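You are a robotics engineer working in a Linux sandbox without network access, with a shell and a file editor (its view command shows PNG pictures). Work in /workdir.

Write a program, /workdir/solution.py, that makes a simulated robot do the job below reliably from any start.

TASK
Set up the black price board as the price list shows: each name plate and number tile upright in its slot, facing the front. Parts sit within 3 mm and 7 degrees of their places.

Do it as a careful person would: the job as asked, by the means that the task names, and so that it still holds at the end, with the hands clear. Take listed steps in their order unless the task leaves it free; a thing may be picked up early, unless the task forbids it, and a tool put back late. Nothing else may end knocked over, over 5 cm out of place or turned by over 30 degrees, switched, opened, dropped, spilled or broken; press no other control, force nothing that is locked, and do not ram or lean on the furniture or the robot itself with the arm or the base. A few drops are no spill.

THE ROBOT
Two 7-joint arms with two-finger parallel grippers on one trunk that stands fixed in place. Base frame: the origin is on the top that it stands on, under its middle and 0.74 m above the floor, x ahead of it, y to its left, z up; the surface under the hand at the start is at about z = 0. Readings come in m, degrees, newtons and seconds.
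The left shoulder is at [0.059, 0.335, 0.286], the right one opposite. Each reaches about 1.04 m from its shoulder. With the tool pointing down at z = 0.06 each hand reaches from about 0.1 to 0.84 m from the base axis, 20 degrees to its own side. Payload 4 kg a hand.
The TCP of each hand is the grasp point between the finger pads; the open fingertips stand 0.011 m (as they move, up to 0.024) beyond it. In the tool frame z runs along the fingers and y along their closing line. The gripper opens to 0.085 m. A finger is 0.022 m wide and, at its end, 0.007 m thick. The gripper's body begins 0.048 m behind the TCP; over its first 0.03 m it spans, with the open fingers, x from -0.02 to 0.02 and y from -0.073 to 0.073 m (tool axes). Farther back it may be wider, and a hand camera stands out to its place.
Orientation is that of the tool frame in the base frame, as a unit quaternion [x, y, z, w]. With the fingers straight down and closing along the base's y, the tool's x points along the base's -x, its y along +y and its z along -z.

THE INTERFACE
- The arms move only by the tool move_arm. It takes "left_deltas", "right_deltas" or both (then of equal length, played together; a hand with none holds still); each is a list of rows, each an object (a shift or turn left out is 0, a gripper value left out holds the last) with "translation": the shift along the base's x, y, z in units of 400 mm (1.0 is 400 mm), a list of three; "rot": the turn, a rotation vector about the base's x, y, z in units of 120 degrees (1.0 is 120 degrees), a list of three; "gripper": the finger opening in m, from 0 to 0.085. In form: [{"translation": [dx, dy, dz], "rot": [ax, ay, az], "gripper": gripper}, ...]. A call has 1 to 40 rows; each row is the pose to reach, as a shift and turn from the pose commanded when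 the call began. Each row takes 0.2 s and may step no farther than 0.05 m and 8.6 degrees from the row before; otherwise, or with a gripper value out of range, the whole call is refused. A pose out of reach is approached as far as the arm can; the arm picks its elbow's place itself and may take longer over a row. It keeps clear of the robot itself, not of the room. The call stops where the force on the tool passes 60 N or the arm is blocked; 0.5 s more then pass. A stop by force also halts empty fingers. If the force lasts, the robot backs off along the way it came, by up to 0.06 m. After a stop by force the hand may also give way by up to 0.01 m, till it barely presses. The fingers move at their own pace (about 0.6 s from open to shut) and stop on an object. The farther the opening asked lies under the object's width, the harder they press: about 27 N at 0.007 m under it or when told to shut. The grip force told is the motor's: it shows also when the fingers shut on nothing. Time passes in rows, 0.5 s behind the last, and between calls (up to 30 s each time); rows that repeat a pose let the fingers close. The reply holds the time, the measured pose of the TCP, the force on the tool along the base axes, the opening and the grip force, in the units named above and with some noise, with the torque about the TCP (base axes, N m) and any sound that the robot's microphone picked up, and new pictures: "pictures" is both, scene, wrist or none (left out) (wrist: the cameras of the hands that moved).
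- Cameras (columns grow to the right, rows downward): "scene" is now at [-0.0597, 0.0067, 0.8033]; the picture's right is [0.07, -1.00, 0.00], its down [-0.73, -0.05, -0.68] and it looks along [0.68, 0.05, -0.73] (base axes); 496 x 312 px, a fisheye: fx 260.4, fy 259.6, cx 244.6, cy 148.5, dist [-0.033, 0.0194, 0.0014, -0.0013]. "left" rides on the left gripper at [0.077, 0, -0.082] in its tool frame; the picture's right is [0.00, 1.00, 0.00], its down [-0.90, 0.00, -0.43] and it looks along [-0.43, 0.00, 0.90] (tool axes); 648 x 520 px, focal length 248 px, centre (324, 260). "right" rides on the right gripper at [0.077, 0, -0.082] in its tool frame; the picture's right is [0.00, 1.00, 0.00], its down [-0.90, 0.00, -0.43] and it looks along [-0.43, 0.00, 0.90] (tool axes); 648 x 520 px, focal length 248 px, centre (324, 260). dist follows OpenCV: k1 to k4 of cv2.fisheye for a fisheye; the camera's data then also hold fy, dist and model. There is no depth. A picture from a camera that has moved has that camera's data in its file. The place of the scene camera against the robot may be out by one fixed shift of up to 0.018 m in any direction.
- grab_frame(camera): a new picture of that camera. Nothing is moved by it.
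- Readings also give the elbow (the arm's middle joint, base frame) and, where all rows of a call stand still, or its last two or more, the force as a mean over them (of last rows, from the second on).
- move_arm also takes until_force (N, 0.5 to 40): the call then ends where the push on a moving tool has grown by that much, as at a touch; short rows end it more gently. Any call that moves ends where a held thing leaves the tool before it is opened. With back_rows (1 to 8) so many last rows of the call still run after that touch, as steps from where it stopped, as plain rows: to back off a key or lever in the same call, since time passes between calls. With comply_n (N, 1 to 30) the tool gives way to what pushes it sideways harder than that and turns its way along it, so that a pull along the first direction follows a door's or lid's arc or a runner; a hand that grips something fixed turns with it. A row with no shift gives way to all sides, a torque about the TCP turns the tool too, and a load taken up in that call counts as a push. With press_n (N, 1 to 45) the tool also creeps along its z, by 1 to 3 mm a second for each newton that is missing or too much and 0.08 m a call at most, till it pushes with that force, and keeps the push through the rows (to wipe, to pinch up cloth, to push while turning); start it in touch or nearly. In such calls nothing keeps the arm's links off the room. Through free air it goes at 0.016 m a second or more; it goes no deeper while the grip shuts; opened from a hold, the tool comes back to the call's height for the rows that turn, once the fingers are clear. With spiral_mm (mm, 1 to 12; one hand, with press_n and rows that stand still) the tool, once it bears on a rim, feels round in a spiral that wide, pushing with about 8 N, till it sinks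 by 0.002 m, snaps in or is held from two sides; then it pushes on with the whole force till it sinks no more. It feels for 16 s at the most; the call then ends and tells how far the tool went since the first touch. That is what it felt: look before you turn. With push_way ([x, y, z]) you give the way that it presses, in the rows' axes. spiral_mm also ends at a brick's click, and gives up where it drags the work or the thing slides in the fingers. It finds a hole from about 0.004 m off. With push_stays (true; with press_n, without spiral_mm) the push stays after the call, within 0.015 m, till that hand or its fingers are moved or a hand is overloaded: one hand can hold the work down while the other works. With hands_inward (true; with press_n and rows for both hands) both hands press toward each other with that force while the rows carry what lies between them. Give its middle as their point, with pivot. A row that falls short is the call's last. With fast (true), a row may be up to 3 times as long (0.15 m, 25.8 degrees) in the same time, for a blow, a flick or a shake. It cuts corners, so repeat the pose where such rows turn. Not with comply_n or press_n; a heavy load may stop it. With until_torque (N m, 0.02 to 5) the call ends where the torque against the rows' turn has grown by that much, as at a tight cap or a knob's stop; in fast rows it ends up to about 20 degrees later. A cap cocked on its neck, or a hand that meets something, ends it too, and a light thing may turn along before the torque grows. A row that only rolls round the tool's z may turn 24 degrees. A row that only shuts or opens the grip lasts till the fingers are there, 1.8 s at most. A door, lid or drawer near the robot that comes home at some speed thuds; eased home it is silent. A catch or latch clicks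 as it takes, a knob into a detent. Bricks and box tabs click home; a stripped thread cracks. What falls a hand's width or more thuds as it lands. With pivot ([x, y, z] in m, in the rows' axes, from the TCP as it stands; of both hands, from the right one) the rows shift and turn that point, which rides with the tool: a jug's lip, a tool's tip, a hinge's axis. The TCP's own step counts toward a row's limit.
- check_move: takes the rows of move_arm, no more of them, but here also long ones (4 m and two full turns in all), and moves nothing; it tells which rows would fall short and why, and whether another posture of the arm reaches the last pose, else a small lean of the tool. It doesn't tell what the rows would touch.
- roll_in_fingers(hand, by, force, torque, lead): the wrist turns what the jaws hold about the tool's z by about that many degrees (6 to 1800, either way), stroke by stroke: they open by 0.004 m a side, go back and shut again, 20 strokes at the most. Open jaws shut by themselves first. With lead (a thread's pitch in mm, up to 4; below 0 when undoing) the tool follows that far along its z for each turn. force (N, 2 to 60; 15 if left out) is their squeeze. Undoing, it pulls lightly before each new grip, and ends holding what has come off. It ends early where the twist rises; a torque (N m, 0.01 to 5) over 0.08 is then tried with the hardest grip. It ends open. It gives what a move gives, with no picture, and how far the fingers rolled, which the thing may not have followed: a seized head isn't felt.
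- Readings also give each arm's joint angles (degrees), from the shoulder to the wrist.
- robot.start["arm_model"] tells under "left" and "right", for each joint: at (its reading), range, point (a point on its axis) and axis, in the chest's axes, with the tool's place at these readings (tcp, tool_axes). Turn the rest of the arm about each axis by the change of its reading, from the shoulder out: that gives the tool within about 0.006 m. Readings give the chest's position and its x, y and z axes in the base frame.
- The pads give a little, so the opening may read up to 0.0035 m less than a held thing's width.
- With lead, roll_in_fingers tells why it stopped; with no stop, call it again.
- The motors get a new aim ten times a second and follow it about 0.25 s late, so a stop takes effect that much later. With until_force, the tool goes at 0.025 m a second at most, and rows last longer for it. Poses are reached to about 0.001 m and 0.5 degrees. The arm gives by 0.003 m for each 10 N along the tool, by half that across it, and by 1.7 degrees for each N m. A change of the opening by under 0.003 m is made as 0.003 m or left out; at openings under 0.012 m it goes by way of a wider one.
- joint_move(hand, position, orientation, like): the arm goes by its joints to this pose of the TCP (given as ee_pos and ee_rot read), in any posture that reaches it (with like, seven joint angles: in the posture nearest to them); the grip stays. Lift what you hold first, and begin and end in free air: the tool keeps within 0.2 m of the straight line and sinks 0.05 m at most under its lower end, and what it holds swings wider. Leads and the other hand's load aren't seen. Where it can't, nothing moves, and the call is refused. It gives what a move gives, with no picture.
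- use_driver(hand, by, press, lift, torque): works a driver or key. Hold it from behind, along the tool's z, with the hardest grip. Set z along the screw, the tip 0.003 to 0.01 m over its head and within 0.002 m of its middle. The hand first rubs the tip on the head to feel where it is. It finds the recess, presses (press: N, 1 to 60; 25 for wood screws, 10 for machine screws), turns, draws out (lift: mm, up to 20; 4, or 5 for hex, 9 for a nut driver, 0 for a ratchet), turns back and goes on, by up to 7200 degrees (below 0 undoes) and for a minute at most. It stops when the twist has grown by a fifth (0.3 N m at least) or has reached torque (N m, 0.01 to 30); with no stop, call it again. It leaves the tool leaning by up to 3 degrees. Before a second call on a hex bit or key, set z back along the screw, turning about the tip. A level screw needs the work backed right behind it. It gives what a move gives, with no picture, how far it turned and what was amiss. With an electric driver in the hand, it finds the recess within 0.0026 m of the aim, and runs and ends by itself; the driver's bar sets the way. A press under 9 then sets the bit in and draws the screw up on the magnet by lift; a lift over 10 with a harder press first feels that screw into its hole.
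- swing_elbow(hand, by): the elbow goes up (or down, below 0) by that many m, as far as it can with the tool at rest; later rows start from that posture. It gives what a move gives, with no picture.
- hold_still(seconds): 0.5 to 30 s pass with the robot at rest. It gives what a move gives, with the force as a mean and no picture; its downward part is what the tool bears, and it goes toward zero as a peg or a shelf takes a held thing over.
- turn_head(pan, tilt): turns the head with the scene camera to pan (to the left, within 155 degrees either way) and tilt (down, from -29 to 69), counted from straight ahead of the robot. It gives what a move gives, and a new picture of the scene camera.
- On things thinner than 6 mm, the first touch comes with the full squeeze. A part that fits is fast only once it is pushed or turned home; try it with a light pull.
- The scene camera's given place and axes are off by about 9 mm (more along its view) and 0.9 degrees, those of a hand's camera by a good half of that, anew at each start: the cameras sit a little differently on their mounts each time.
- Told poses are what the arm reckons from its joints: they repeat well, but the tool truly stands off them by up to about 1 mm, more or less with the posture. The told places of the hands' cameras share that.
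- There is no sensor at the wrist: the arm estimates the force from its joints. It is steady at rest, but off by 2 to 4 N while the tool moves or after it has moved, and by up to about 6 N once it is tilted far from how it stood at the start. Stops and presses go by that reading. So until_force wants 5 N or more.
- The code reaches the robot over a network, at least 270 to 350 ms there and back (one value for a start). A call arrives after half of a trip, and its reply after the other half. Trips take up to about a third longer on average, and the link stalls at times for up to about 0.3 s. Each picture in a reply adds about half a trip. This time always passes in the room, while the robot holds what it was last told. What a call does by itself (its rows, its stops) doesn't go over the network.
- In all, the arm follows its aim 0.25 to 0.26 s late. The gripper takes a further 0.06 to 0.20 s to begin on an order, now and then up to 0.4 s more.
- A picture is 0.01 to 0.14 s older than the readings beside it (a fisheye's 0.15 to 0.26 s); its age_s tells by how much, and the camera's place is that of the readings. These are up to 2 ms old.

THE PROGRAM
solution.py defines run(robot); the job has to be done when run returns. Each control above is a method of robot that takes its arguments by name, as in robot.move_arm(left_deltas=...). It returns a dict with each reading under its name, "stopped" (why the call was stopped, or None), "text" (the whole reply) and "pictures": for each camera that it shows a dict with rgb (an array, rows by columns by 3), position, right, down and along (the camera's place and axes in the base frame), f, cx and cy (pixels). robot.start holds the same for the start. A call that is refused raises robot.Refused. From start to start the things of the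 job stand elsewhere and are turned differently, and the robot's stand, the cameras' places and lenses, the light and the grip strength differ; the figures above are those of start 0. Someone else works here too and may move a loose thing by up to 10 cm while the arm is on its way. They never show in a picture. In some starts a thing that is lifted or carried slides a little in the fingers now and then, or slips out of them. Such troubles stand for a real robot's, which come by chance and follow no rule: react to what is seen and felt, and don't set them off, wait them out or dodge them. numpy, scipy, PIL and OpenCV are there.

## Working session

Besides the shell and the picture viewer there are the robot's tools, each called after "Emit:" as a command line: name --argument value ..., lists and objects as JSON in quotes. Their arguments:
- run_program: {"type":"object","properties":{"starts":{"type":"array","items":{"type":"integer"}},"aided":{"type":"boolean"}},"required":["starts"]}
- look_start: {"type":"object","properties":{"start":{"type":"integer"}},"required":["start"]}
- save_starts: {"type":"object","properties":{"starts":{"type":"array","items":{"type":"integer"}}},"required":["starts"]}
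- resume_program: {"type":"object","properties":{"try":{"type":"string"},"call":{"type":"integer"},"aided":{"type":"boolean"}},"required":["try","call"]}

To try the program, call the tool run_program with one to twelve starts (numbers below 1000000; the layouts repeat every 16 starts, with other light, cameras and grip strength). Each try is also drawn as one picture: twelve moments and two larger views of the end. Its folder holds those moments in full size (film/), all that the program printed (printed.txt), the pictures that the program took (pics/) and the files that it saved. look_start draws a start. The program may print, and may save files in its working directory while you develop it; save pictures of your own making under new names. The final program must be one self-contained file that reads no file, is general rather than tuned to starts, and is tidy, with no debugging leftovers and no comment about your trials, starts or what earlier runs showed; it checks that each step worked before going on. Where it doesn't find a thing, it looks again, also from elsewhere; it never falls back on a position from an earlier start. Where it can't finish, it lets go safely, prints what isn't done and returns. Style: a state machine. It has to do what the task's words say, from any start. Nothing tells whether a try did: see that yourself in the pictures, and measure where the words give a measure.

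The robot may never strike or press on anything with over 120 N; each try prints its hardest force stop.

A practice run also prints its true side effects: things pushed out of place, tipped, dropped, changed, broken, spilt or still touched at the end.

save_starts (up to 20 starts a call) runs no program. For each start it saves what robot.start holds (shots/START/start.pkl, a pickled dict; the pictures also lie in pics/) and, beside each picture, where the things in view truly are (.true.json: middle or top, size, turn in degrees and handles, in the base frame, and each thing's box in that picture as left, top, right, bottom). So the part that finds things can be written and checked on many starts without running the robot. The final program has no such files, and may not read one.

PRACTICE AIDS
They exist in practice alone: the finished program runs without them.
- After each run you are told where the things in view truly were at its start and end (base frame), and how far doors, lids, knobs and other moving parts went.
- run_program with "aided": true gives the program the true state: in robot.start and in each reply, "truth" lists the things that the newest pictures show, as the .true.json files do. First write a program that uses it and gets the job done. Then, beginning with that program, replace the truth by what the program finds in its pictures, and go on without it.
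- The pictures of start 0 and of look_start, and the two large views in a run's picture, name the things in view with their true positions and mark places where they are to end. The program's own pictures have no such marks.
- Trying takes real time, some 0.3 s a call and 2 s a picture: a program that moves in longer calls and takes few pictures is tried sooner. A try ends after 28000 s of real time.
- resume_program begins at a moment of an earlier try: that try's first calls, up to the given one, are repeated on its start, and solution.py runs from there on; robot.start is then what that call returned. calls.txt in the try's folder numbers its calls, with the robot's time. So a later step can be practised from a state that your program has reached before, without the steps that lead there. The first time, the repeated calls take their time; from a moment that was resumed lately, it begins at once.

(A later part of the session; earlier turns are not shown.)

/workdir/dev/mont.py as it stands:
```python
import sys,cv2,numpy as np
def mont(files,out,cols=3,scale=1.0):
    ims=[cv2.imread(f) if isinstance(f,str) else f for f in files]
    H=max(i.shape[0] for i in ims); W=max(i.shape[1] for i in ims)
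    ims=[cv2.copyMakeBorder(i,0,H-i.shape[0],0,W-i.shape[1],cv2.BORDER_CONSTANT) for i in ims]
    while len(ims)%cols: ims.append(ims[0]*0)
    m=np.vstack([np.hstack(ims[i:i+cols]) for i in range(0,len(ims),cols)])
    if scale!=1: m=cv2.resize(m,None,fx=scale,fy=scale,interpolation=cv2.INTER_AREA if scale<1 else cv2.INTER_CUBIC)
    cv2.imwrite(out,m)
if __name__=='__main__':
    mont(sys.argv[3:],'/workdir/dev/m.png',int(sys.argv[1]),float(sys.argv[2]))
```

Emit:
run_program --starts '[1,2,3,5,6,7,8,9,12,13,14,15]' --aided true

```text
start 1: the program ran to its end; ended at 747 s after 365 calls; force stops 0; side effects: none; picture: runs/013_start1/film.png
truly, at the start (base frame, m): price board middle [0.27, -0.068, 0.062], turned -80.0 degrees; number zero tile middle [0.211, 0.389, 0.04], turned -95.0 degrees; number two tile middle [0.198, 0.227, 0.04], turned -95.0 degrees; number three tile middle [0.269, 0.384, 0.07], turned -95.0 degrees; number four tile middle [0.265, 0.33, 0.07], turned -95.0 degrees; number five tile middle [0.26, 0.276, 0.07], turned -95.0 degrees; number five tile middle [0.255, 0.222, 0.07], turned -95.0 degrees; number seven tile middle [0.322, 0.325, 0.1], turned -95.0 degrees; number eight tile middle [0.318, 0.271, 0.1], turned -95.0 degrees; number nine tile middle [0.313, 0.217, 0.1], turned -95.0 degrees; feta name plate middle [0.377, -0.366, 0.092], turned -97.0 degrees; gouda name plate middle [0.429, -0.372, 0.118], turned -97.0 degrees; brie name plate middle [0.274, -0.353, 0.04], turned -97.0 degrees; number six tile middle [0.327, 0.379, 0.1], turned -95.0 degrees; number rack middle [0.262, 0.303, 0.042], turned -95.0 degrees; price list middle [0.56, 0.021, 0.133], turned -92.0 degrees
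truly, at the end (base frame, m): price board middle [0.27, -0.068, 0.062], turned -80.0 degrees; number zero tile middle [0.211, 0.389, 0.04], turned -95.0 degrees; number two tile middle [0.198, 0.227, 0.04], turned -95.0 degrees; number three tile middle [0.269, 0.384, 0.07], turned -95.0 degrees; number four tile middle [0.265, 0.33, 0.07], turned -95.0 degrees; number five tile middle [0.26, 0.276, 0.07], turned -95.0 degrees; number five tile middle [0.255, 0.222, 0.07], turned -95.0 degrees; number seven tile middle [0.322, 0.325, 0.1], turned -95.0 degrees; number eight tile middle [0.318, 0.271, 0.1], turned -95.0 degrees; number nine tile middle [0.313, 0.217, 0.1], turned -95.0 degrees; feta name plate middle [0.377, -0.366, 0.092], turned -97.0 degrees; gouda name plate middle [0.429, -0.372, 0.118], turned -97.0 degrees; brie name plate middle [0.274, -0.353, 0.04], turned -97.0 degrees; number six tile middle [0.327, 0.379, 0.1], turned -95.0 degrees; cheddar bar middle [0.359, 0.825, 0.038], turned -90.0 degrees; swiss name plate middle [0.326, -0.36, 0.066], turned -97.0 degrees
READ: no hand gets to where it should look from
READ: no hand gets to where it should look from
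READ: no hand gets to where it should look from
READ: no hand gets to where it should look from
READ: no hand gets to where it should look from
READ: no hand gets to where it should look from
READ: no hand gets to where it should look from

start 2: the program ran to its end; ended at 714 s after 370 calls; force stops 0; side effects: none; picture: runs/013_start2/film.png
truly, at the start (base frame, m): price board middle [0.273, -0.061, 0.062], turned -94.0 degrees; number zero tile middle [0.278, 0.376, 0.04], turned -88.0 degrees; number two tile middle [0.285, 0.214, 0.04], turned -88.0 degrees; number three tile middle [0.336, 0.378, 0.07], turned -88.0 degrees; number four tile middle [0.338, 0.324, 0.07], turned -88.0 degrees; number five tile middle [0.34, 0.27, 0.07], turned -88.0 degrees; number five tile middle [0.343, 0.216, 0.07], turned -88.0 degrees; number seven tile middle [0.396, 0.327, 0.1], turned -88.0 degrees; number eight tile middle [0.398, 0.273, 0.1], turned -88.0 degrees; number nine tile middle [0.401, 0.219, 0.1], turned -88.0 degrees; feta name plate middle [0.326, -0.394, 0.092], turned -79.0 degrees; gouda name plate middle [0.377, -0.384, 0.118], turned -79.0 degrees; brie name plate middle [0.224, -0.415, 0.04], turned -79.0 degrees; number six tile middle [0.394, 0.381, 0.1], turned -88.0 degrees; number rack middle [0.339, 0.297, 0.042], turned -88.0 degrees; number one tile middle [0.282, 0.268, 0.04], turned -88.0 degrees
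truly, at the end (base frame, m): price board middle [0.273, -0.061, 0.062], turned -94.0 degrees; number zero tile middle [0.206, -0.18, 0.04], turned -94.0 degrees; number two tile middle [0.268, -0.138, 0.07], turned -94.0 degrees; number three tile middle [0.21, -0.135, 0.04], turned -94.0 degrees; number four tile middle [0.326, -0.143, 0.1], turned -94.0 degrees; number five tile middle [0.214, -0.075, 0.04], turned -94.0 degrees; number five tile middle [0.264, -0.185, 0.07], turned -94.0 degrees; number seven tile middle [0.33, -0.084, 0.1], turned -94.0 degrees; number eight tile middle [0.272, -0.08, 0.07], turned -94.0 degrees; number nine tile middle [0.322, -0.189, 0.1], turned -94.0 degrees; feta name plate middle [0.222, 0.04, 0.04], turned -94.0 degrees; gouda name plate middle [0.28, 0.037, 0.07], turned -94.0 degrees; brie name plate middle [0.338, 0.032, 0.1], turned -94.0 degrees; swiss name plate middle [0.275, -0.405, 0.066], turned -79.0 degrees; number six tile middle [0.394, 0.381, 0.1], turned -88.0 degrees; plate rack middle [0.3, -0.399, 0.051], turned -79.0 degrees
[1.   0.93 0.93 0.99 1.   0.98 0.95 0.96 1.   0.98 0.97 0.95]

start 3: the program ran to its end; ended at 852 s after 424 calls; force stops 0; side effects: none; picture: runs/013_start3/film.png
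truly, at the start (base frame, m): price board middle [0.295, -0.113, 0.062], turned -101.0 degrees; number zero tile middle [0.25, 0.31, 0.04], turned -76.0 degrees; number two tile middle [0.29, 0.153, 0.04], turned -76.0 degrees; number three tile middle [0.306, 0.324, 0.07], turned -76.0 degrees; number four tile middle [0.319, 0.272, 0.07], turned -76.0 degrees; number five tile middle [0.332, 0.22, 0.07], turned -76.0 degrees; number five tile middle [0.346, 0.167, 0.07], turned -76.0 degrees; number seven tile middle [0.375, 0.286, 0.1], turned -76.0 degrees; number eight tile middle [0.389, 0.234, 0.1], turned -76.0 degrees; number nine tile middle [0.402, 0.182, 0.1], turned -76.0 degrees; feta name plate middle [0.274, -0.421, 0.092], turned -70.0 degrees; gouda name plate middle [0.322, -0.402, 0.118], turned -70.0 degrees; price list middle [0.546, -0.135, 0.133], turned -87.0 degrees; number six tile middle [0.362, 0.339, 0.1], turned -76.0 degrees; number rack middle [0.326, 0.246, 0.042], turned -76.0 degrees; number one tile middle [0.276, 0.206, 0.04], turned -76.0 degrees
truly, at the end (base frame, m): price board middle [0.295, -0.113, 0.062], turned -101.0 degrees; number zero tile middle [0.215, -0.224, 0.04], turned -101.0 degrees; number two tile middle [0.281, -0.19, 0.07], turned -101.0 degrees; number three tile middle [0.224, -0.179, 0.04], turned -101.0 degrees; number four tile middle [0.338, -0.201, 0.1], turned -100.0 degrees; number five tile middle [0.235, -0.12, 0.04], turned -101.0 degrees; number five tile middle [0.272, -0.234, 0.07], turned -101.0 degrees; number seven tile middle [0.349, -0.141, 0.1], turned -100.0 degrees; number eight tile middle [0.292, -0.131, 0.07], turned -100.0 degrees; number nine tile middle [0.33, -0.245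, 0.1], turned -101.0 degrees; feta name plate middle [0.257, -0.005, 0.04], turned -101.0 degrees; gouda name plate middle [0.314, -0.016, 0.07], turned -101.0 degrees; brie name plate middle [0.371, -0.027, 0.1], turned -101.0 degrees; swiss name plate middle [0.225, -0.439, 0.066], turned -70.0 degrees; cheddar bar middle [0.309, 0.775, 0.038], turned -90.0 degrees; plate rack middle [0.249, -0.43, 0.051], turned -70.0 degrees
INSERT: the part did not go into its slot
[1.   0.86 0.86 0.77 1.   0.95 0.87 0.91 1.   0.95 0.95 0.93]

start 5: the program ran to its end; ended at 726 s after 383 calls; force stops 0; side effects: none; picture: runs/013_start5/film.png
truly, at the start (base frame, m): price board middle [0.263, 0.122, 0.062], turned -91.0 degrees; number zero tile middle [0.354, 0.562, 0.04], turned -92.0 degrees; number two tile middle [0.349, 0.4, 0.04], turned -92.0 degrees; number three tile middle [0.412, 0.56, 0.07], turned -92.0 degrees; number four tile middle [0.41, 0.506, 0.07], turned -92.0 degrees; number five tile middle [0.409, 0.452, 0.07], turned -92.0 degrees; number five tile middle [0.407, 0.398, 0.07], turned -92.0 degrees; number seven tile middle [0.468, 0.504, 0.1], turned -92.0 degrees; number eight tile middle [0.467, 0.45, 0.1], turned -92.0 degrees; number nine tile middle [0.465, 0.397, 0.1], turned -92.0 degrees; feta name plate middle [0.236, -0.153, 0.092], turned -87.0 degrees; gouda name plate middle [0.288, -0.151, 0.118], turned -87.0 degrees; brie name plate middle [0.132, -0.159, 0.04], turned -87.0 degrees; number six tile middle [0.47, 0.558, 0.1], turned -92.0 degrees; price list middle [0.502, 0.053, 0.133], turned -82.0 degrees; number one tile middle [0.352, 0.508, 0.04], turned -92.0 degrees
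truly, at the end (base frame, m): price board middle [0.263, 0.122, 0.062], turned -91.0 degrees; number zero tile middle [0.202, -0.001, 0.04], turned -91.0 degrees; number two tile middle [0.262, 0.044, 0.07], turned -91.0 degrees; number three tile middle [0.203, 0.045, 0.04], turned -91.0 degrees; number four tile middle [0.32, 0.043, 0.1], turned -91.0 degrees; number five tile middle [0.204, 0.105, 0.04], turned -91.0 degrees; number five tile middle [0.261, -0.001, 0.07], turned -91.0 degrees; number seven tile middle [0.321, 0.103, 0.1], turned -92.0 degrees; number eight tile middle [0.263, 0.104, 0.07], turned -91.0 degrees; number nine tile middle [0.319, -0.003, 0.1], turned -91.0 degrees; feta name plate middle [0.226, 0.076, 0.05], turned -91.0 degrees; gouda name plate middle [0.265, 0.22, 0.07], turned -91.0 degrees; brie name plate middle [0.323, 0.22, 0.1], turned -91.0 degrees; fondue pot middle [0.143, -0.788, 0.041], turned -180.0 degrees; number one tile middle [0.352, 0.508, 0.04], turned -92.0 degrees; number six tile middle [0.47, 0.558, 0.1], turned -92.0 degrees
CARRY: the part has slipped out of the fingers
[0.57 0.9  0.89 0.91 1.   0.54 0.32 0.93 1.   0.96 0.94 0.94]

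start 6: the program ran to its end; ended at 852 s after 447 calls; force stops 0; side effects: none; picture: runs/013_start6/film.png
truly, at the start (base frame, m): price board middle [0.328, -0.197, 0.062], turned -88.0 degrees; number zero tile middle [0.221, 0.217, 0.04], turned -72.0 degrees; number two tile middle [0.27, 0.063, 0.04], turned -72.0 degrees; number three tile middle [0.276, 0.235, 0.07], turned -72.0 degrees; number four tile middle [0.293, 0.184, 0.07], turned -72.0 degrees; number five tile middle [0.309, 0.132, 0.07], turned -72.0 degrees; number five tile middle [0.325, 0.081, 0.07], turned -72.0 degrees; number seven tile middle [0.348, 0.201, 0.1], turned -72.0 degrees; number eight tile middle [0.364, 0.15, 0.1], turned -72.0 degrees; number nine tile middle [0.381, 0.098, 0.1], turned -72.0 degrees; feta name plate middle [0.184, -0.518, 0.092], turned -65.0 degrees; gouda name plate middle [0.231, -0.496, 0.118], turned -65.0 degrees; price list middle [0.539, -0.128, 0.133], turned -90.0 degrees; number six tile middle [0.332, 0.253, 0.1], turned -72.0 degrees; number rack middle [0.301, 0.158, 0.042], turned -72.0 degrees; number one tile middle [0.254, 0.115, 0.04], turned -72.0 degrees
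truly, at the end (base frame, m): price board middle [0.328, -0.197, 0.062], turned -88.0 degrees; number zero tile middle [0.275, -0.322, 0.04], turned -87.0 degrees; number two tile middle [0.331, -0.275, 0.07], turned -87.0 degrees; number three tile middle [0.273, -0.277, 0.04], turned -88.0 degrees; number four tile middle [0.389, -0.272, 0.1], turned -88.0 degrees; number five tile middle [0.271, -0.217, 0.04], turned -87.0 degrees; number five tile middle [0.333, -0.321, 0.07], turned -88.0 degrees; number seven tile middle [0.387, -0.212, 0.1], turned -88.0 degrees; number eight tile middle [0.329, -0.215, 0.07], turned -87.0 degrees; number nine tile middle [0.391, -0.319, 0.1], turned -88.0 degrees; feta name plate middle [0.267, -0.101, 0.04], turned -88.0 degrees; gouda name plate middle [0.341, -0.092, 0.077], turned -88.0 degrees; brie name plate middle [0.383, -0.097, 0.1], turned -88.0 degrees; swiss name plate middle [0.137, -0.541, 0.066], turned -65.0 degrees; edam bar middle [0.243, 0.675, 0.038], turned -90.0 degrees; cheddar bar middle [0.309, 0.675, 0.038], turned -90.0 degrees
CARRY: the right hand did not get where it should
INSERT: the part did not go into its slot
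AIM: the part does not show between the fingers
AIM: the part does not show between the fingers
[1.   0.94 0.93 0.96 0.99 0.97 0.93 0.94 1.   0.99 0.99 0.88]

start 7: the program ran to its end; ended at 395 s after 212 calls; force stops 0; side effects: none; picture: runs/013_start7/film.png
truly, at the start (base frame, m): price board middle [0.309, 0.042, 0.062], turned -89.0 degrees; number zero tile middle [0.233, 0.449, 0.04], turned -84.0 degrees; number two tile middle [0.25, 0.288, 0.04], turned -84.0 degrees; number three tile middle [0.291, 0.455, 0.07], turned -84.0 degrees; number four tile middle [0.297, 0.401, 0.07], turned -84.0 degrees; number five tile middle [0.302, 0.348, 0.07], turned -84.0 degrees; number five tile middle [0.308, 0.294, 0.07], turned -84.0 degrees; number seven tile middle [0.354, 0.407, 0.1], turned -84.0 degrees; number eight tile middle [0.36, 0.354, 0.1], turned -84.0 degrees; number nine tile middle [0.365, 0.3, 0.1], turned -84.0 degrees; feta name plate middle [0.274, -0.268, 0.092], turned -57.0 degrees; gouda name plate middle [0.318, -0.239, 0.118], turned -57.0 degrees; brie name plate middle [0.187, -0.324, 0.04], turned -57.0 degrees; number six tile middle [0.349, 0.461, 0.1], turned -84.0 degrees; number rack middle [0.299, 0.374, 0.042], turned -84.0 degrees; number one tile middle [0.239, 0.395, 0.04], turned -84.0 degrees
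truly, at the end (base frame, m): price board middle [0.309, 0.042, 0.062], turned -89.0 degrees; number zero tile middle [0.233, 0.449, 0.04], turned -84.0 degrees; number two tile middle [0.25, 0.288, 0.04], turned -84.0 degrees; number three tile middle [0.291, 0.455, 0.07], turned -84.0 degrees; number four tile middle [0.297, 0.401, 0.07], turned -84.0 degrees; number five tile middle [0.302, 0.348, 0.07], turned -84.0 degrees; number five tile middle [0.308, 0.294, 0.07], turned -84.0 degrees; number seven tile middle [0.354, 0.407, 0.1], turned -84.0 degrees; number eight tile middle [0.36, 0.354, 0.1], turned -84.0 degrees; number nine tile middle [0.365, 0.3, 0.1], turned -84.0 degrees; feta name plate middle [0.274, -0.268, 0.092], turned -57.0 degrees; gouda name plate middle [0.318, -0.239, 0.118], turned -57.0 degrees; brie name plate middle [0.187, -0.324, 0.04], turned -57.0 degrees; number six tile middle [0.349, 0.461, 0.1], turned -84.0 degrees; number one tile middle [0.239, 0.395, 0.04], turned -84.0 degrees; fondue pot middle [0.143, -0.888, 0.041], turned -180.0 degrees
READ: no hand gets to where it should look from
READ: no hand gets to where it should look from
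READ: no hand gets to where it should look from
READ: no hand gets to where it should look from
READ: no hand gets to where it should look from
READ: no hand gets to where it should look from
READ: no hand gets to where it should look from

start 8: the program ran to its end; ended at 956 s after 482 calls; force stops 0; side effects: none; picture: runs/013_start8/film.png
truly, at the start (base frame, m): price board middle [0.288, -0.21, 0.062], turned -99.0 degrees; number zero tile middle [0.17, 0.228, 0.04], turned -96.0 degrees; number two tile middle [0.154, 0.067, 0.04], turned -96.0 degrees; number three tile middle [0.228, 0.223, 0.07], turned -96.0 degrees; number four tile middle [0.222, 0.169, 0.07], turned -96.0 degrees; number five tile middle [0.217, 0.115, 0.07], turned -96.0 degrees; number five tile middle [0.212, 0.062, 0.07], turned -96.0 degrees; number seven tile middle [0.28, 0.164, 0.1], turned -96.0 degrees; number eight tile middle [0.275, 0.11, 0.1], turned -96.0 degrees; number nine tile middle [0.27, 0.056, 0.1], turned -96.0 degrees; gouda name plate middle [0.253, -0.5, 0.118], turned -64.0 degrees; calculator middle [0.558, -0.68, 0.01], turned -102.0 degrees; number six tile middle [0.285, 0.217, 0.1], turned -96.0 degrees; price list middle [0.542, -0.219, 0.133], turned -93.0 degrees; plate rack middle [0.183, -0.534, 0.051], turned -64.0 degrees; number rack middle [0.22, 0.142, 0.042], turned -96.0 degrees
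truly, at the end (base frame, m): price board middle [0.288, -0.21, 0.062], turned -99.0 degrees; number zero tile middle [0.213, -0.324, 0.04], turned -99.0 degrees; number two tile middle [0.277, -0.288, 0.07], turned -98.0 degrees; number three tile middle [0.22, -0.279, 0.04], turned -99.0 degrees; number four tile middle [0.334, -0.295, 0.1], turned -99.0 degrees; number five tile middle [0.228, -0.219, 0.04], turned -99.0 degrees; number five tile middle [0.27, -0.333, 0.07], turned -98.0 degrees; number seven tile middle [0.343, -0.236, 0.1], turned -99.0 degrees; number eight tile middle [0.286, -0.228, 0.07], turned -99.0 degrees; number nine tile middle [0.327, -0.341, 0.1], turned -99.0 degrees; feta name plate middle [0.246, -0.104, 0.04], turned -99.0 degrees; gouda name plate middle [0.303, -0.113, 0.07], turned -99.0 degrees; brie name plate middle [0.36, -0.122, 0.1], turned -99.0 degrees; swiss name plate middle [0.159, -0.545, 0.066], turned -64.0 degrees; edam bar middle [0.243, 0.675, 0.038], turned -90.0 degrees; cheddar bar middle [0.309, 0.675, 0.038], turned -90.0 degrees
[1.   0.93 0.9  0.99 1.   0.98 0.94 0.95 1.   0.99 0.97 0.97]

start 9: the program ran to its end; ended at 722 s after 364 calls; force stops 0; side effects: none; picture: runs/013_start9/film.png
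truly, at the start (base frame, m): price board middle [0.279, -0.108, 0.062], turned -80.0 degrees; number zero tile middle [0.301, 0.335, 0.04], turned -115.0 degrees; number two tile middle [0.234, 0.187, 0.04], turned -115.0 degrees; number three tile middle [0.354, 0.311, 0.07], turned -115.0 degrees; number four tile middle [0.332, 0.261, 0.07], turned -115.0 degrees; number five tile middle [0.309, 0.212, 0.07], turned -115.0 degrees; number five tile middle [0.287, 0.163, 0.07], turned -115.0 degrees; number seven tile middle [0.384, 0.237, 0.1], turned -115.0 degrees; number eight tile middle [0.362, 0.188, 0.1], turned -115.0 degrees; number nine tile middle [0.34, 0.139, 0.1], turned -115.0 degrees; feta name plate middle [0.37, -0.446, 0.092], turned -102.0 degrees; gouda name plate middle [0.421, -0.457, 0.118], turned -102.0 degrees; brie name plate middle [0.268, -0.424, 0.04], turned -102.0 degrees; number six tile middle [0.407, 0.286, 0.1], turned -115.0 degrees; number rack middle [0.32, 0.237, 0.042], turned -115.0 degrees; price list middle [0.56, -0.056, 0.133], turned -89.0 degrees
truly, at the end (base frame, m): price board middle [0.279, -0.108, 0.062], turned -80.0 degrees; number zero tile middle [0.245, -0.241, 0.04], turned -79.0 degrees; number two tile middle [0.293, -0.184, 0.07], turned -80.0 degrees; number three tile middle [0.236, -0.195, 0.04], turned -80.0 degrees; number four tile middle [0.35, -0.175, 0.1], turned -80.0 degrees; number five tile middle [0.225, -0.137, 0.04], turned -80.0 degrees; number five tile middle [0.302, -0.23, 0.07], turned -80.0 degrees; number seven tile middle [0.34, -0.116, 0.1], turned -80.0 degrees; number eight tile middle [0.283, -0.126, 0.07], turned -80.0 degrees; number nine tile middle [0.359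, -0.22, 0.1], turned -80.0 degrees; feta name plate middle [0.204, -0.022, 0.04], turned -80.0 degrees; gouda name plate middle [0.261, -0.012, 0.07], turned -80.0 degrees; brie name plate middle [0.319, -0.001, 0.1], turned -80.0 degrees; edam bar middle [0.293, 0.775, 0.038], turned -90.0 degrees; swiss name plate middle [0.319, -0.435, 0.066], turned -102.0 degrees; cheddar bar middle [0.359, 0.775, 0.038], turned -90.0 degrees
[1.   0.92 0.88 0.96 1.   0.97 0.9  0.95 1.   0.98 0.98 0.94]

start 12: the program ran to its end; ended at 387 s after 199 calls; force stops 0; side effects: none; picture: runs/013_start12/film.png
truly, at the start (base frame, m): price board middle [0.221, -0.198, 0.062], turned -91.0 degrees; number zero tile middle [0.196, 0.214, 0.04], turned -100.0 degrees; number two tile middle [0.167, 0.054, 0.04], turned -100.0 degrees; number three tile middle [0.253, 0.203, 0.07], turned -100.0 degrees; number four tile middle [0.244, 0.15, 0.07], turned -100.0 degrees; number five tile middle [0.234, 0.097, 0.07], turned -100.0 degrees; number five tile middle [0.224, 0.044, 0.07], turned -100.0 degrees; number seven tile middle [0.301, 0.14, 0.1], turned -100.0 degrees; number eight tile middle [0.291, 0.087, 0.1], turned -100.0 degrees; number nine tile middle [0.281, 0.033, 0.1], turned -100.0 degrees; gouda name plate middle [0.238, -0.507, 0.118], turned -70.0 degrees; price list middle [0.538, -0.093, 0.133], turned -94.0 degrees; number six tile middle [0.31, 0.193, 0.1], turned -100.0 degrees; plate rack middle [0.165, -0.533, 0.051], turned -70.0 degrees; calculator middle [0.558, -0.68, 0.01], turned -102.0 degrees; number rack middle [0.239, 0.123, 0.042], turned -100.0 degrees
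truly, at the end (base frame, m): price board middle [0.221, -0.198, 0.062], turned -91.0 degrees; number zero tile middle [0.196, 0.214, 0.04], turned -100.0 degrees; number two tile middle [0.167, 0.054, 0.04], turned -100.0 degrees; number three tile middle [0.253, 0.203, 0.07], turned -100.0 degrees; number four tile middle [0.244, 0.15, 0.07], turned -100.0 degrees; number five tile middle [0.234, 0.097, 0.07], turned -100.0 degrees; number five tile middle [0.224, 0.044, 0.07], turned -100.0 degrees; number seven tile middle [0.301, 0.14, 0.1], turned -100.0 degrees; number eight tile middle [0.291, 0.087, 0.1], turned -100.0 degrees; number nine tile middle [0.281, 0.033, 0.1], turned -100.0 degrees; feta name plate middle [0.165, -0.099, 0.04], turned -91.0 degrees; gouda name plate middle [0.223, -0.099, 0.07], turned -91.0 degrees; brie name plate middle [0.092, -0.559, 0.04], turned -70.0 degrees; swiss name plate middle [0.14, -0.542, 0.066], turned -70.0 degrees; edam bar middle [0.243, 0.675, 0.038], turned -90.0 degrees; plate rack middle [0.165, -0.533, 0.051], turned -70.0 degrees
APPROACH: it found no way there; nothing moved
APPROACH: it found no way there; nothing moved
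APPROACH: it found no way there; nothing moved
APPROACH: it found no way there; nothing moved
APPROACH: it found no way there; nothing moved
APPROACH: it found no way there; nothing moved
APPROACH: it found no way there; nothing moved

start 13: the program ran to its end; ended at 682 s after 352 calls; force stops 0; side effects: none; picture: runs/013_start13/film.png
truly, at the start (base frame, m): price board middle [0.317, -0.109, 0.062], turned -82.0 degrees; number zero tile middle [0.339, 0.318, 0.04], turned -94.0 degrees; number two tile middle [0.329, 0.156, 0.04], turned -94.0 degrees; number three tile middle [0.397, 0.314, 0.07], turned -94.0 degrees; number four tile middle [0.394, 0.26, 0.07], turned -94.0 degrees; number five tile middle [0.39, 0.207, 0.07], turned -94.0 degrees; number five tile middle [0.387, 0.153, 0.07], turned -94.0 degrees; number seven tile middle [0.451, 0.257, 0.1], turned -94.0 degrees; number eight tile middle [0.448, 0.203, 0.1], turned -94.0 degrees; number nine tile middle [0.445, 0.149, 0.1], turned -94.0 degrees; feta name plate middle [0.389, -0.422, 0.092], turned -94.0 degrees; gouda name plate middle [0.441, -0.426, 0.118], turned -94.0 degrees; brie name plate middle [0.286, -0.415, 0.04], turned -94.0 degrees; number six tile middle [0.455, 0.311, 0.1], turned -94.0 degrees; price list middle [0.602, -0.092, 0.133], turned -91.0 degrees; number rack middle [0.392, 0.234, 0.042], turned -94.0 degrees
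truly, at the end (base frame, m): price board middle [0.317, -0.109, 0.062], turned -82.0 degrees; number zero tile middle [0.277, -0.24, 0.04], turned -82.0 degrees; number two tile middle [0.328, -0.187, 0.07], turned -82.0 degrees; number three tile middle [0.27, -0.195, 0.04], turned -82.0 degrees; number four tile middle [0.385, -0.178, 0.1], turned -82.0 degrees; number five tile middle [0.262, -0.136, 0.04], turned -82.0 degrees; number five tile middle [0.334, -0.232, 0.07], turned -82.0 degrees; number seven tile middle [0.377, -0.119, 0.1], turned -82.0 degrees; number eight tile middle [0.319, -0.127, 0.07], turned -82.0 degrees; number nine tile middle [0.392, -0.223, 0.1], turned -81.0 degrees; feta name plate middle [0.246, -0.02, 0.04], turned -82.0 degrees; gouda name plate middle [0.303, -0.012, 0.07], turned -82.0 degrees; brie name plate middle [0.361, -0.004, 0.1], turned -82.0 degrees; edam bar middle [0.293, 0.775, 0.038], turned -90.0 degrees; cheddar bar middle [0.359, 0.775, 0.038], turned -90.0 degrees; swiss name plate middle [0.337, -0.419, 0.066], turned -94.0 degrees
RELEASE: the left hand did not get where it should
[1.   0.9  0.89 0.96 1.   0.93 0.83 0.9  1.   0.95 0.96 0.94]

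start 14: the program ran to its end; ended at 1212 s after 558 calls; force stops 0; side effects: none; picture: runs/013_start14/film.png
truly, at the start (base frame, m): price board middle [0.36, -0.06, 0.062], turned -89.0 degrees; number zero tile middle [0.201, 0.333, 0.04], turned -72.0 degrees; number two tile middle [0.252, 0.179, 0.04], turned -72.0 degrees; number three tile middle [0.256, 0.351, 0.07], turned -72.0 degrees; number four tile middle [0.273, 0.3, 0.07], turned -72.0 degrees; number five tile middle [0.29, 0.249, 0.07], turned -72.0 degrees; number five tile middle [0.307, 0.197, 0.07], turned -72.0 degrees; number seven tile middle [0.328, 0.318, 0.1], turned -72.0 degrees; number eight tile middle [0.345, 0.267, 0.1], turned -72.0 degrees; number nine tile middle [0.362, 0.215, 0.1], turned -72.0 degrees; feta name plate middle [0.37, -0.392, 0.092], turned -102.0 degrees; gouda name plate middle [0.42, -0.402, 0.118], turned -102.0 degrees; brie name plate middle [0.268, -0.371, 0.04], turned -102.0 degrees; number six tile middle [0.311, 0.369, 0.1], turned -72.0 degrees; number rack middle [0.281, 0.274, 0.042], turned -72.0 degrees; price list middle [0.584, 0.004, 0.133], turned -89.0 degrees
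truly, at the end (base frame, m): price board middle [0.36, -0.06, 0.062], turned -89.0 degrees; number zero tile middle [0.201, 0.333, 0.04], turned -72.0 degrees; number two tile middle [0.252, 0.179, 0.04], turned -72.0 degrees; number three tile middle [0.256, 0.351, 0.07], turned -72.0 degrees; number four tile middle [0.273, 0.3, 0.07], turned -72.0 degrees; number five tile middle [0.29, 0.249, 0.07], turned -72.0 degrees; number five tile middle [0.307, 0.197, 0.07], turned -72.0 degrees; number seven tile middle [0.328, 0.318, 0.1], turned -72.0 degrees; number eight tile middle [0.345, 0.267, 0.1], turned -72.0 degrees; number nine tile middle [0.362, 0.215, 0.1], turned -72.0 degrees; feta name plate middle [0.37, -0.392, 0.092], turned -102.0 degrees; gouda name plate middle [0.42, -0.402, 0.118], turned -102.0 degrees; brie name plate middle [0.268, -0.371, 0.04], turned -102.0 degrees; edam bar middle [0.293, 0.825, 0.038], turned -90.0 degrees; number six tile middle [0.311, 0.369, 0.1], turned -72.0 degrees; cheddar bar middle [0.359, 0.825, 0.038], turned -90.0 degrees
READ: the parts in the number rack cannot be matched with the list
READ: the parts in the number rack cannot be matched with the list
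READ: the parts in the number rack cannot be matched with the list
READ: the parts in the number rack cannot be matched with the list
READ: the parts in the number rack cannot be matched with the list
READ: the parts in the number rack cannot be matched with the list
READ: the parts in the number rack cannot be matched with the list

start 15: the program crashed; ended at 219 s after 103 calls; force stops 0; side effects: none; picture: runs/013_start15/film.png
truly, at the start (base frame, m): price board middle [0.351, -0.156, 0.062], turned -85.0 degrees; number zero tile middle [0.214, 0.276, 0.04], turned -97.0 degrees; number two tile middle [0.194, 0.115, 0.04], turned -97.0 degrees; number three tile middle [0.271, 0.269, 0.07], turned -97.0 degrees; number four tile middle [0.265, 0.215, 0.07], turned -97.0 degrees; number five tile middle [0.258, 0.162, 0.07], turned -97.0 degrees; number five tile middle [0.251, 0.108, 0.07], turned -97.0 degrees; number seven tile middle [0.322, 0.208, 0.1], turned -97.0 degrees; number eight tile middle [0.316, 0.154, 0.1], turned -97.0 degrees; number nine tile middle [0.309, 0.101, 0.1], turned -97.0 degrees; feta name plate middle [0.3, -0.485, 0.092], turned -99.0 degrees; gouda name plate middle [0.351, -0.493, 0.118], turned -99.0 degrees; brie name plate middle [0.197, -0.468, 0.04], turned -99.0 degrees; price list middle [0.586, -0.073, 0.133], turned -89.0 degrees; number six tile middle [0.329, 0.262, 0.1], turned -97.0 degrees; number rack middle [0.261, 0.188, 0.042], turned -97.0 degrees
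truly, at the end (base frame, m): price board middle [0.351, -0.156, 0.062], turned -85.0 degrees; number zero tile middle [0.214, 0.276, 0.04], turned -97.0 degrees; number two tile middle [0.194, 0.115, 0.04], turned -97.0 degrees; number three tile middle [0.271, 0.269, 0.07], turned -97.0 degrees; number four tile middle [0.265, 0.215, 0.07], turned -97.0 degrees; number five tile middle [0.258, 0.162, 0.07], turned -97.0 degrees; number five tile middle [0.251, 0.108, 0.07], turned -97.0 degrees; number seven tile middle [0.322, 0.208, 0.1], turned -97.0 degrees; number eight tile middle [0.316, 0.154, 0.1], turned -97.0 degrees; number nine tile middle [0.309, 0.101, 0.1], turned -97.0 degrees; feta name plate middle [0.3, -0.485, 0.092], turned -99.0 degrees; gouda name plate middle [0.351, -0.493, 0.118], turned -99.0 degrees; brie name plate middle [0.197, -0.468, 0.04], turned -99.0 degrees; number one tile middle [0.201, 0.169, 0.04], turned -97.0 degrees; number one tile middle [0.207, 0.222, 0.04], turned -97.0 degrees; number six tile middle [0.329, 0.262, 0.1], turned -97.0 degrees
APPROACH: it found no way there; nothing moved
APPROACH: it found no way there; nothing moved
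APPROACH: it found no way there; nothing moved
APPROACH: it found no way there; nothing moved
APPROACH: it found no way there; nothing moved
APPROACH: it found no way there; nothing moved
APPROACH: it found no way there; nothing moved
Traceback (most recent call last):
  File "solution.py", line 1155, in run
    try: job.run()
         ~~~~~~~^^
  File "solution.py", line 748, in run
    self.park(arm)
    ~~~~~~~~~^^^^^
  File "solution.py", line 797, in park
    self.travel(arm, goal)
    ~~~~~~~~~~~^^^^^^^^^^^
  File "solution.py", line 782, in travel
    arm.swing(poses)
    ~~~~~~~~~^^^^^^^
  File "solution.py", line 630, in swing
    self.swing([*poses[:via - 1], poses[via - 1] @ spin])
    ~~~~~~~~~~^^^^^^^^^^^^^^^^^^^^^^^^^^^^^^^^^^^^^^^^^^^
  File "solution.py", line 630, in swing
    self.swing([*poses[:via - 1], poses[via - 1] @ spin])
    ~~~~~~~~~~^^^^^^^^^^^^^^^^^^^^^^^^^^^^^^^^^^^^^^^^^^^
  File "solution.py", line 630, in swing
    self.swing([*poses[:via - 1], poses[via - 1] @ spin])
    ~~~~~~~~~~^^^^^^^^^^^^^^^^^^^^^^^^^^^^^^^^^^^^^^^^^^^
  File "solution.py", line 633, in swing
    self.reading = self.robot.joint_move(
                   ~~~~~~~~~~~~~~~~~~~~~^
  File "solution.py", line 1104, in call
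    out = getattr(s.r, name)(**kw); s.n += 1
Refused: it found no way there; nothing moved
```

```bash
cd /workdir/runs
f(){ sed -E 's/ +/ /g' | cut -c1-170; }; for s in 1 7 12 15; do echo == $s; grep -B7 -m1 'TROUBLE' 013_start$s/debug.txt | f; done; echo; echo == 14; grep -A1 -m7 chosen 013_start14/debug.txt | f;  echo == 13; grep -B5 -m1 TROUBLE 013_start13/debug.txt | f; grep -c SPIRAL 013*/debug.txt | tr '\n' ' '
```

```text
== 1
 #72 t=175.4 join left 0 [0.2104, 0.3072, 0.2597] w 0.0237 F [-1.4, 1.1, 0.0] j [ 33 -44 1 143 14 58 -7] 
 #73 t=177.9 join left 0 [0.2073, 0.3034, 0.2572] w 0.0237 F [-0.9, 0.6, -0.6] j [ 56 -41 1 143 23 65 -16] 
 #74 t=179.5 join left 0 [0.1994, 0.2972, 0.2531] w 0.0237 F [0.1, 1.2, 0.3] j [ 62 -34 -1 142 22 68 -27] 
 #75 t=183.6 join left 0 [0.1693, 0.271, 0.2346] w 0.0237 F [-0.9, 0.8, 0.8] j [ 51 -18 -2 136 11 68 -86] 
 #76 t=186.7 join left 0 [0.1506, 0.2545, 0.2229] w 0.0237 F [-0.4, 2.2, 0.8] j [ 48 -19 1 138 4 65 -124] 
 #77 t=192.1 join left 0 [0.1563, 0.2508, 0.2273] w 0.0237 F [-0.7, 0.7, -0.1] j [ 51 -25 0 140 5 62 -69] 
 #78 t=195.9 join left 0 [0.1616, 0.2472, 0.2308] w 0.0237 F [-2.3, 2.1, -0.5] j [ 63 -31 0 142 11 61 -15] 
TROUBLE READ Trouble('no hand gets to where it should look from')
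== 7
 #42 t=111.4 join right 0 [0.3536, -0.0745, 0.3409] w 0.0241 F [-1.6, 3.9, -1.2] j [ 57 -2 2 107 20 59 12] 
 #43 t=115.9 join right 0 [0.2909, -0.2097, 0.2913] w 0.0241 F [-0.6, 1.3, -2.2] j [ 35 -20 0 128 8 52 -56] 
 #44 t=118.7 join right 0 [0.2597, -0.2763, 0.2667] w 0.0241 F [-1.4, 2.2, -1.8] j [ 12 -27 2 136 -4 53 -91] 
 #45 t=120.3 join right 0 [0.2536, -0.292, 0.2644] w 0.0241 F [-0.7, 1.4, -0.3] j [ 7 -23 2 133 -4 58 -93] 
 #46 t=122.1 join right 0 [0.2469, -0.3107, 0.2618] w 0.0241 F [-0.3, 1.4, -2.0] j [-11 -20 1 132 -12 63 -97] 
 #47 t=124.5 join right 0 [0.2382, -0.3333, 0.258] w 0.0241 F [-1.1, 0.5, -1.3] j [ -43 -20 0 136 -24 68 -101] 
 #48 t=127.4 join right 0 [0.2216, -0.3615, 0.2425] w 0.0241 F [-0.9, 3.1, -0.2] j [ -55 -17 1 138 -24 68 -116] 
TROUBLE READ Trouble('no hand gets to where it should look from')
== 12
CHOOSE cpu=15 
APPROACH cpu=15 (0, 0, '->', 2, -0.098)
 #166 check ['right'] right hand would fall short: row 1 (row 1: joint 4 at its end (1 is at the shoulder); short by 0.359 m and 19.0 degrees; another posture of the arm 
 #167 check ['right'] every row is in reach
 grip right [ 3.31 0. 31.54 25.05 0. 178.25]
 #168 t=359.6 join right 0 [0.194, -0.2067, 0.1908] w 0.0241 F [0.1, 0.7, 2.0] j [ 36 -10 -1 139 -5 49 -109] 
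 #169 t=361.4 join right 0 [0.1832, -0.2422, 0.1908] w 0.0241 F [-0.5, 1.6, -1.0] j [ 26 -14 0 143 -6 51 -95] 
TROUBLE APPROACH Refused('it found no way there; nothing moved')
== 15
 #77 t=207.4 join left 0 [0.125, 0.1995, 0.2167] w 0.0243 F [0.5, -2.0, -1.5] j [ 59 -17 -2 138 -1 59 -136] 
 #78 pic left 16
 sight number rack True q0=0.95 qmax=0.95 n=1 [261.07 189.74 -97.17] 
 chosen [ 6 4 0 10 3 7 9 5 11] [0.95 0.94 0.97 0.97 0.93 0.95 0.99 0.98 0.96] 
 runner [0.94 0.66 0.84 0.8 0.64 0.96 0.41 0.52 0.81]
CHOOSE cpu=13 
APPROACH cpu=13 (2, 0, '->', 0, -0.098)
TROUBLE APPROACH Refused('it found no way there; nothing moved')

== 14
 chosen [2 3 0] [1. 1. 1.] 
 runner [0.76 0.91 0.78]
--
 chosen [ 6 4 0 10 3 7 9 5 11] [0.85 0.67 0.94 0.93 0.85 0.96 0.94 0.96 0.92] 
 runner [0.89 0.67 0.84 0.8 0.56 0.92 0.23 0.47 0.79]
--
 chosen [ 7 4 0 10 3 6 9 5 11] [0.93 0.95 0.94 0.97 0.85 0.97 0.98 0.96 0.92] 
 runner [0.9 0.67 0.84 0.8 0.6 0.97 0.38 0.47 0.79]
--
 chosen [ 7 4 0 10 3 6 9 5 11] [0.93 0.95 0.94 0.97 0.85 0.97 0.98 0.96 0.93] 
 runner [0.9 0.67 0.84 0.8 0.61 0.97 0.38 0.47 0.79]
--
 chosen [ 7 4 0 10 3 6 9 5 11] [0.93 0.95 0.94 0.97 0.85 0.97 0.98 0.96 0.93] 
 runner [0.9 0.67 0.85 0.8 0.61 0.97 0.46 0.47 0.79]
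--
 chosen [ 7 4 0 10 3 6 9 5 11] [0.93 0.95 0.94 0.97 0.85 0.97 0.98 0.97 0.93] 
 runner [0.91 0.67 0.85 0.8 0.61 0.97 0.46 0.47 0.79]
--
 chosen [2 3 0] [1. 1. 1.] 
 runner [0.75 0.91 0.78]
== 13
 #263 t=524.5 move left 3 [0.3377, -0.2316, 0.1005] w 0.008 F [-2.9, 2.6, 8.7] j [59 49 -4 70 -1 54 21] 
 SPIRAL ['the left tool went since the first touch: [-0.0001, -0.0001, 0.0]']
RELEASE cpu=15 
 #264 t=526.5 move left 3 [0.3376, -0.2311, 0.1005] w 0.0237 F [0.3, 0.9, 1.1] j [59 49 -4 70 -1 54 21] 
 #265 t=528.4 move left 5 [0.3388, -0.2313, 0.185] w 0.024 F [0.7, -2.0, 0.0] j [59 44 -4 64 -1 66 20] 
TROUBLE RELEASE Trouble('the left hand did not get where it should')
013_start1/debug.txt:0 013_start12/debug.txt:0 013_start13/debug.txt:1 013_start14/debug.txt:0 013_start15/debug.txt:0 013_start2/debug.txt:0 013_start3/debug.txt:1 013_start5/debug.txt:0 013_start6/debug.txt:1 013_start7/debug.txt:0 013_start8/debug.txt:1 013_start9/debug.txt:0 
```

```bash
cd /workdir/runs; f(){ grep -v '^      err' | sed -E 's/ +/ /g; s/ j \[[^]]*\]//' | cut -c1-190; }; echo == 3; grep -B14 -A14 -m1 TROUBLE 013_start3/debug.txt | f; echo == 5; grep -B6 -m1 TROUBLE 013_start5/debug.txt | f; echo == 6;  grep -B7 -A1 TROUBLE 013_start6/debug.txt | f
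```

```text
== 3
 #376 t=750.6 move right 1 [0.323, -0.1991, 0.23] w 0.0081 F [-0.6, -1.1, -0.8] 
 #377 t=754.4 move right 15 [0.3224, -0.1996, 0.1566] w 0.0081 F [0.7, -0.8, -0.9] 
 #378 pic right 74
 part q=0.58 40 45 [-0.31 -0.11 0.23 0.02 -0.3 -0.2 ]
 part q=0.58 40 45 [-0.47 -0.11 0.7 0.01 -0.51 -0.21]
 sight price board True q0=0.89 qmax=0.89 n=1 [ 296. -112.94 -100.93] [-0.25 0.97 -0.9 -0.18 -0.07 0.06]
INSERT cpu=22 
 #379 t=756.9 move right 4 [0.3385, -0.2026, 0.1535] w 0.0081 F [-1.3, -1.0, 0.0] 
 #380 t=759.7 move right 10 [0.3381, -0.2029, 0.1353] w 0.0081 F [-0.5, -0.8, 1.0] stopped in row 10 (right hand): the force on the tool changed by as much as was asked; the commanded pose n
 #381 t=776.9 move right 3 [0.3391, -0.2036, 0.1353] w 0.0081 F [-5.6, 0.9, 6.6] 
 SPIRAL ['the right tool went since the first touch: [0.001, -0.0006, -0.0002]']
TROUBLE INSERT Trouble('the part did not go into its slot')
CARRY cpu=22 
 #382 t=778.7 move right 5 [0.3424, -0.2043, 0.2293] w 0.0081 F [-0.1, -1.3, -0.6] 
 #383 t=780.1 join right 0 [0.3384, -0.2028, 0.2294] w 0.0081 F [-1.0, -1.1, -0.7] 
 #384 pic right 75
 sight price board True q0=0.93 qmax=0.93 n=1 [ 296.28 -113.04 -100.9 ] [-0.2 1.26 -0.78 -0.08 -0.1 0.1 ]
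AIM cpu=22 
 #385 t=781.9 move right 1 [0.322, -0.2006, 0.2301] w 0.0081 F [-0.1, -1.6, -1.0] 
 #386 t=785.7 move right 15 [0.3225, -0.2001, 0.157] w 0.0081 F [-0.7, -1.0, -0.1] 
 #387 pic right 76
 part q=0.58 37 45 [-0.43 -0.08 -0.16 -0.09 -0.2 -0.07]
 part q=0.68 42 45 [ 0.44 -0.08 -3.16 -0.07 0.11 -0.05]
 sight price board True q0=0.85 qmax=0.85 n=1 [ 295.49 -112.47 -100.89] [-0.61 0.38 -0.46 -0.21 0.05 0.11]
INSERT cpu=22 
== 5
 #96 t=217.7 move right 3 [0.2357, -0.1519, 0.1242] w 0.008 F [-1.0, 0.2, 0.4] 
 #97 t=219.3 move right 4 [0.2359, -0.1519, 0.1423] w 0.008 F [-0.9, 0.6, 0.7] 
CARRY cpu=13 
 #98 t=221.1 move right 5 [0.2359, -0.1524, 0.2309] w 0.008 F [0.2, 0.6, 0.5] 
 #99 t=224.0 join right 0 [0.2185, 0.0732, 0.2299] w 0.0 F [-0.3, -0.3, 1.1] stopped (right hand): the held thing left the tool; the commanded pose is now the measured one ['heard: thud']
 #100 t=226.6 join right 0 [0.2077, 0.2227, 0.2294] w 0.0 F [-1.1, -0.4, 1.4] 
TROUBLE CARRY Trouble('the part has slipped out of the fingers')
== 6
 #122 t=266.8 move right 3 [0.2312, -0.4974, 0.1497] w 0.0081 F [-1.4, 1.0, 3.6] 
 #123 t=268.4 move right 4 [0.2315, -0.4976, 0.168] w 0.0081 F [-2.0, 1.7, -1.3] 
CARRY cpu=15 
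 #124 t=270.0 move right 4 [0.2314, -0.4974, 0.2303] w 0.0081 F [-1.7, -0.4, -0.5] 
 #125 t=273.2 join right 0 [0.274, -0.3169, 0.2304] w 0.0081 F [0.2, -0.4, 1.4] 
 #126 t=277.0 join right 0 [0.3264, -0.111, 0.231] w 0.0 F [-0.7, 2.8, 1.4] stopped (right hand): the held thing left the tool; the commanded pose is now the measured one 
TROUBLE CARRY Trouble('the right hand did not get where it should')
 #127 t=278.8 move right 3 [0.3265, -0.1113, 0.231] w 0.024 F [-0.7, 2.8, 1.5] 
--
INSERT cpu=18 
 #235 t=476.7 move right 4 [0.3879, -0.2128, 0.1544] w 0.0081 F [-1.7, 2.7, 0.4] 
 #236 t=478.1 move right 10 [0.3879, -0.2127, 0.1542] w 0.0081 F [-1.2, 2.5, 1.1] stopped in row 3 (right hand): the force on the tool changed by as much as was asked; the commanded pose now
 #237 t=482.7 move right 3 [0.3881, -0.2164, 0.1442] w 0.0081 F [-0.6, 1.6, 2.0] stopped in row 3 (right hand): it sank and bears again, or is held from two sides; the commanded pose is now 
 SPIRAL ['the right tool went since the first touch: [0.0001, -0.0039, -0.01]', 'stopped in row 3 (right hand): it sank and bears again, or is held from two sides; the commanded pose is now 
TROUBLE INSERT Trouble('the part did not go into its slot')
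CARRY cpu=18 
--
AIM cpu=21 
 #312 t=609.4 move left 1 [0.316, -0.2711, 0.2306] w 0.0081 F [-3.1, 0.1, 1.9] 
 #313 t=614.4 move left 21 [0.3168, -0.2716, 0.1272] w 0.0081 F [-1.0, -1.0, 1.3] 
 #314 pic left 59
 part q=0.26 32 46 [ 1.21 0.7 -0.18 -0.26 0.16 -1.41]
 part q=0.37 37 46 [ 0.08 0.66 -3.51 -0.13 -0.38 -1.12]
TROUBLE AIM Trouble('the part does not show between the fingers')
CARRY cpu=21 
--
AIM cpu=21 
 #318 t=619.6 move left 1 [0.316, -0.2709, 0.2301] w 0.0081 F [-3.5, 0.2, 0.7] 
 #319 t=624.6 move left 21 [0.3159, -0.2716, 0.1269] w 0.0081 F [-3.1, -1.6, 1.4] 
 #320 pic left 61
 part q=0.37 34 46 [ 1.2 0.69 -0.21 -0.2 0.16 -1.37]
 part q=0.37 37 46 [ 0.07 0.63 -3.52 -0.13 -0.38 -1. ]
TROUBLE AIM Trouble('the part does not show between the fingers')
CARRY cpu=21 
```

```bash
cd /workdir/dev; a=$(ls ../runs/013_start5/pics/*.png | tail -1); b=$(ls ../runs/013_start6/pics/*.png | tail -1); python3 mont.py 2 1.2 $a $b
```

```text
(no output)
```

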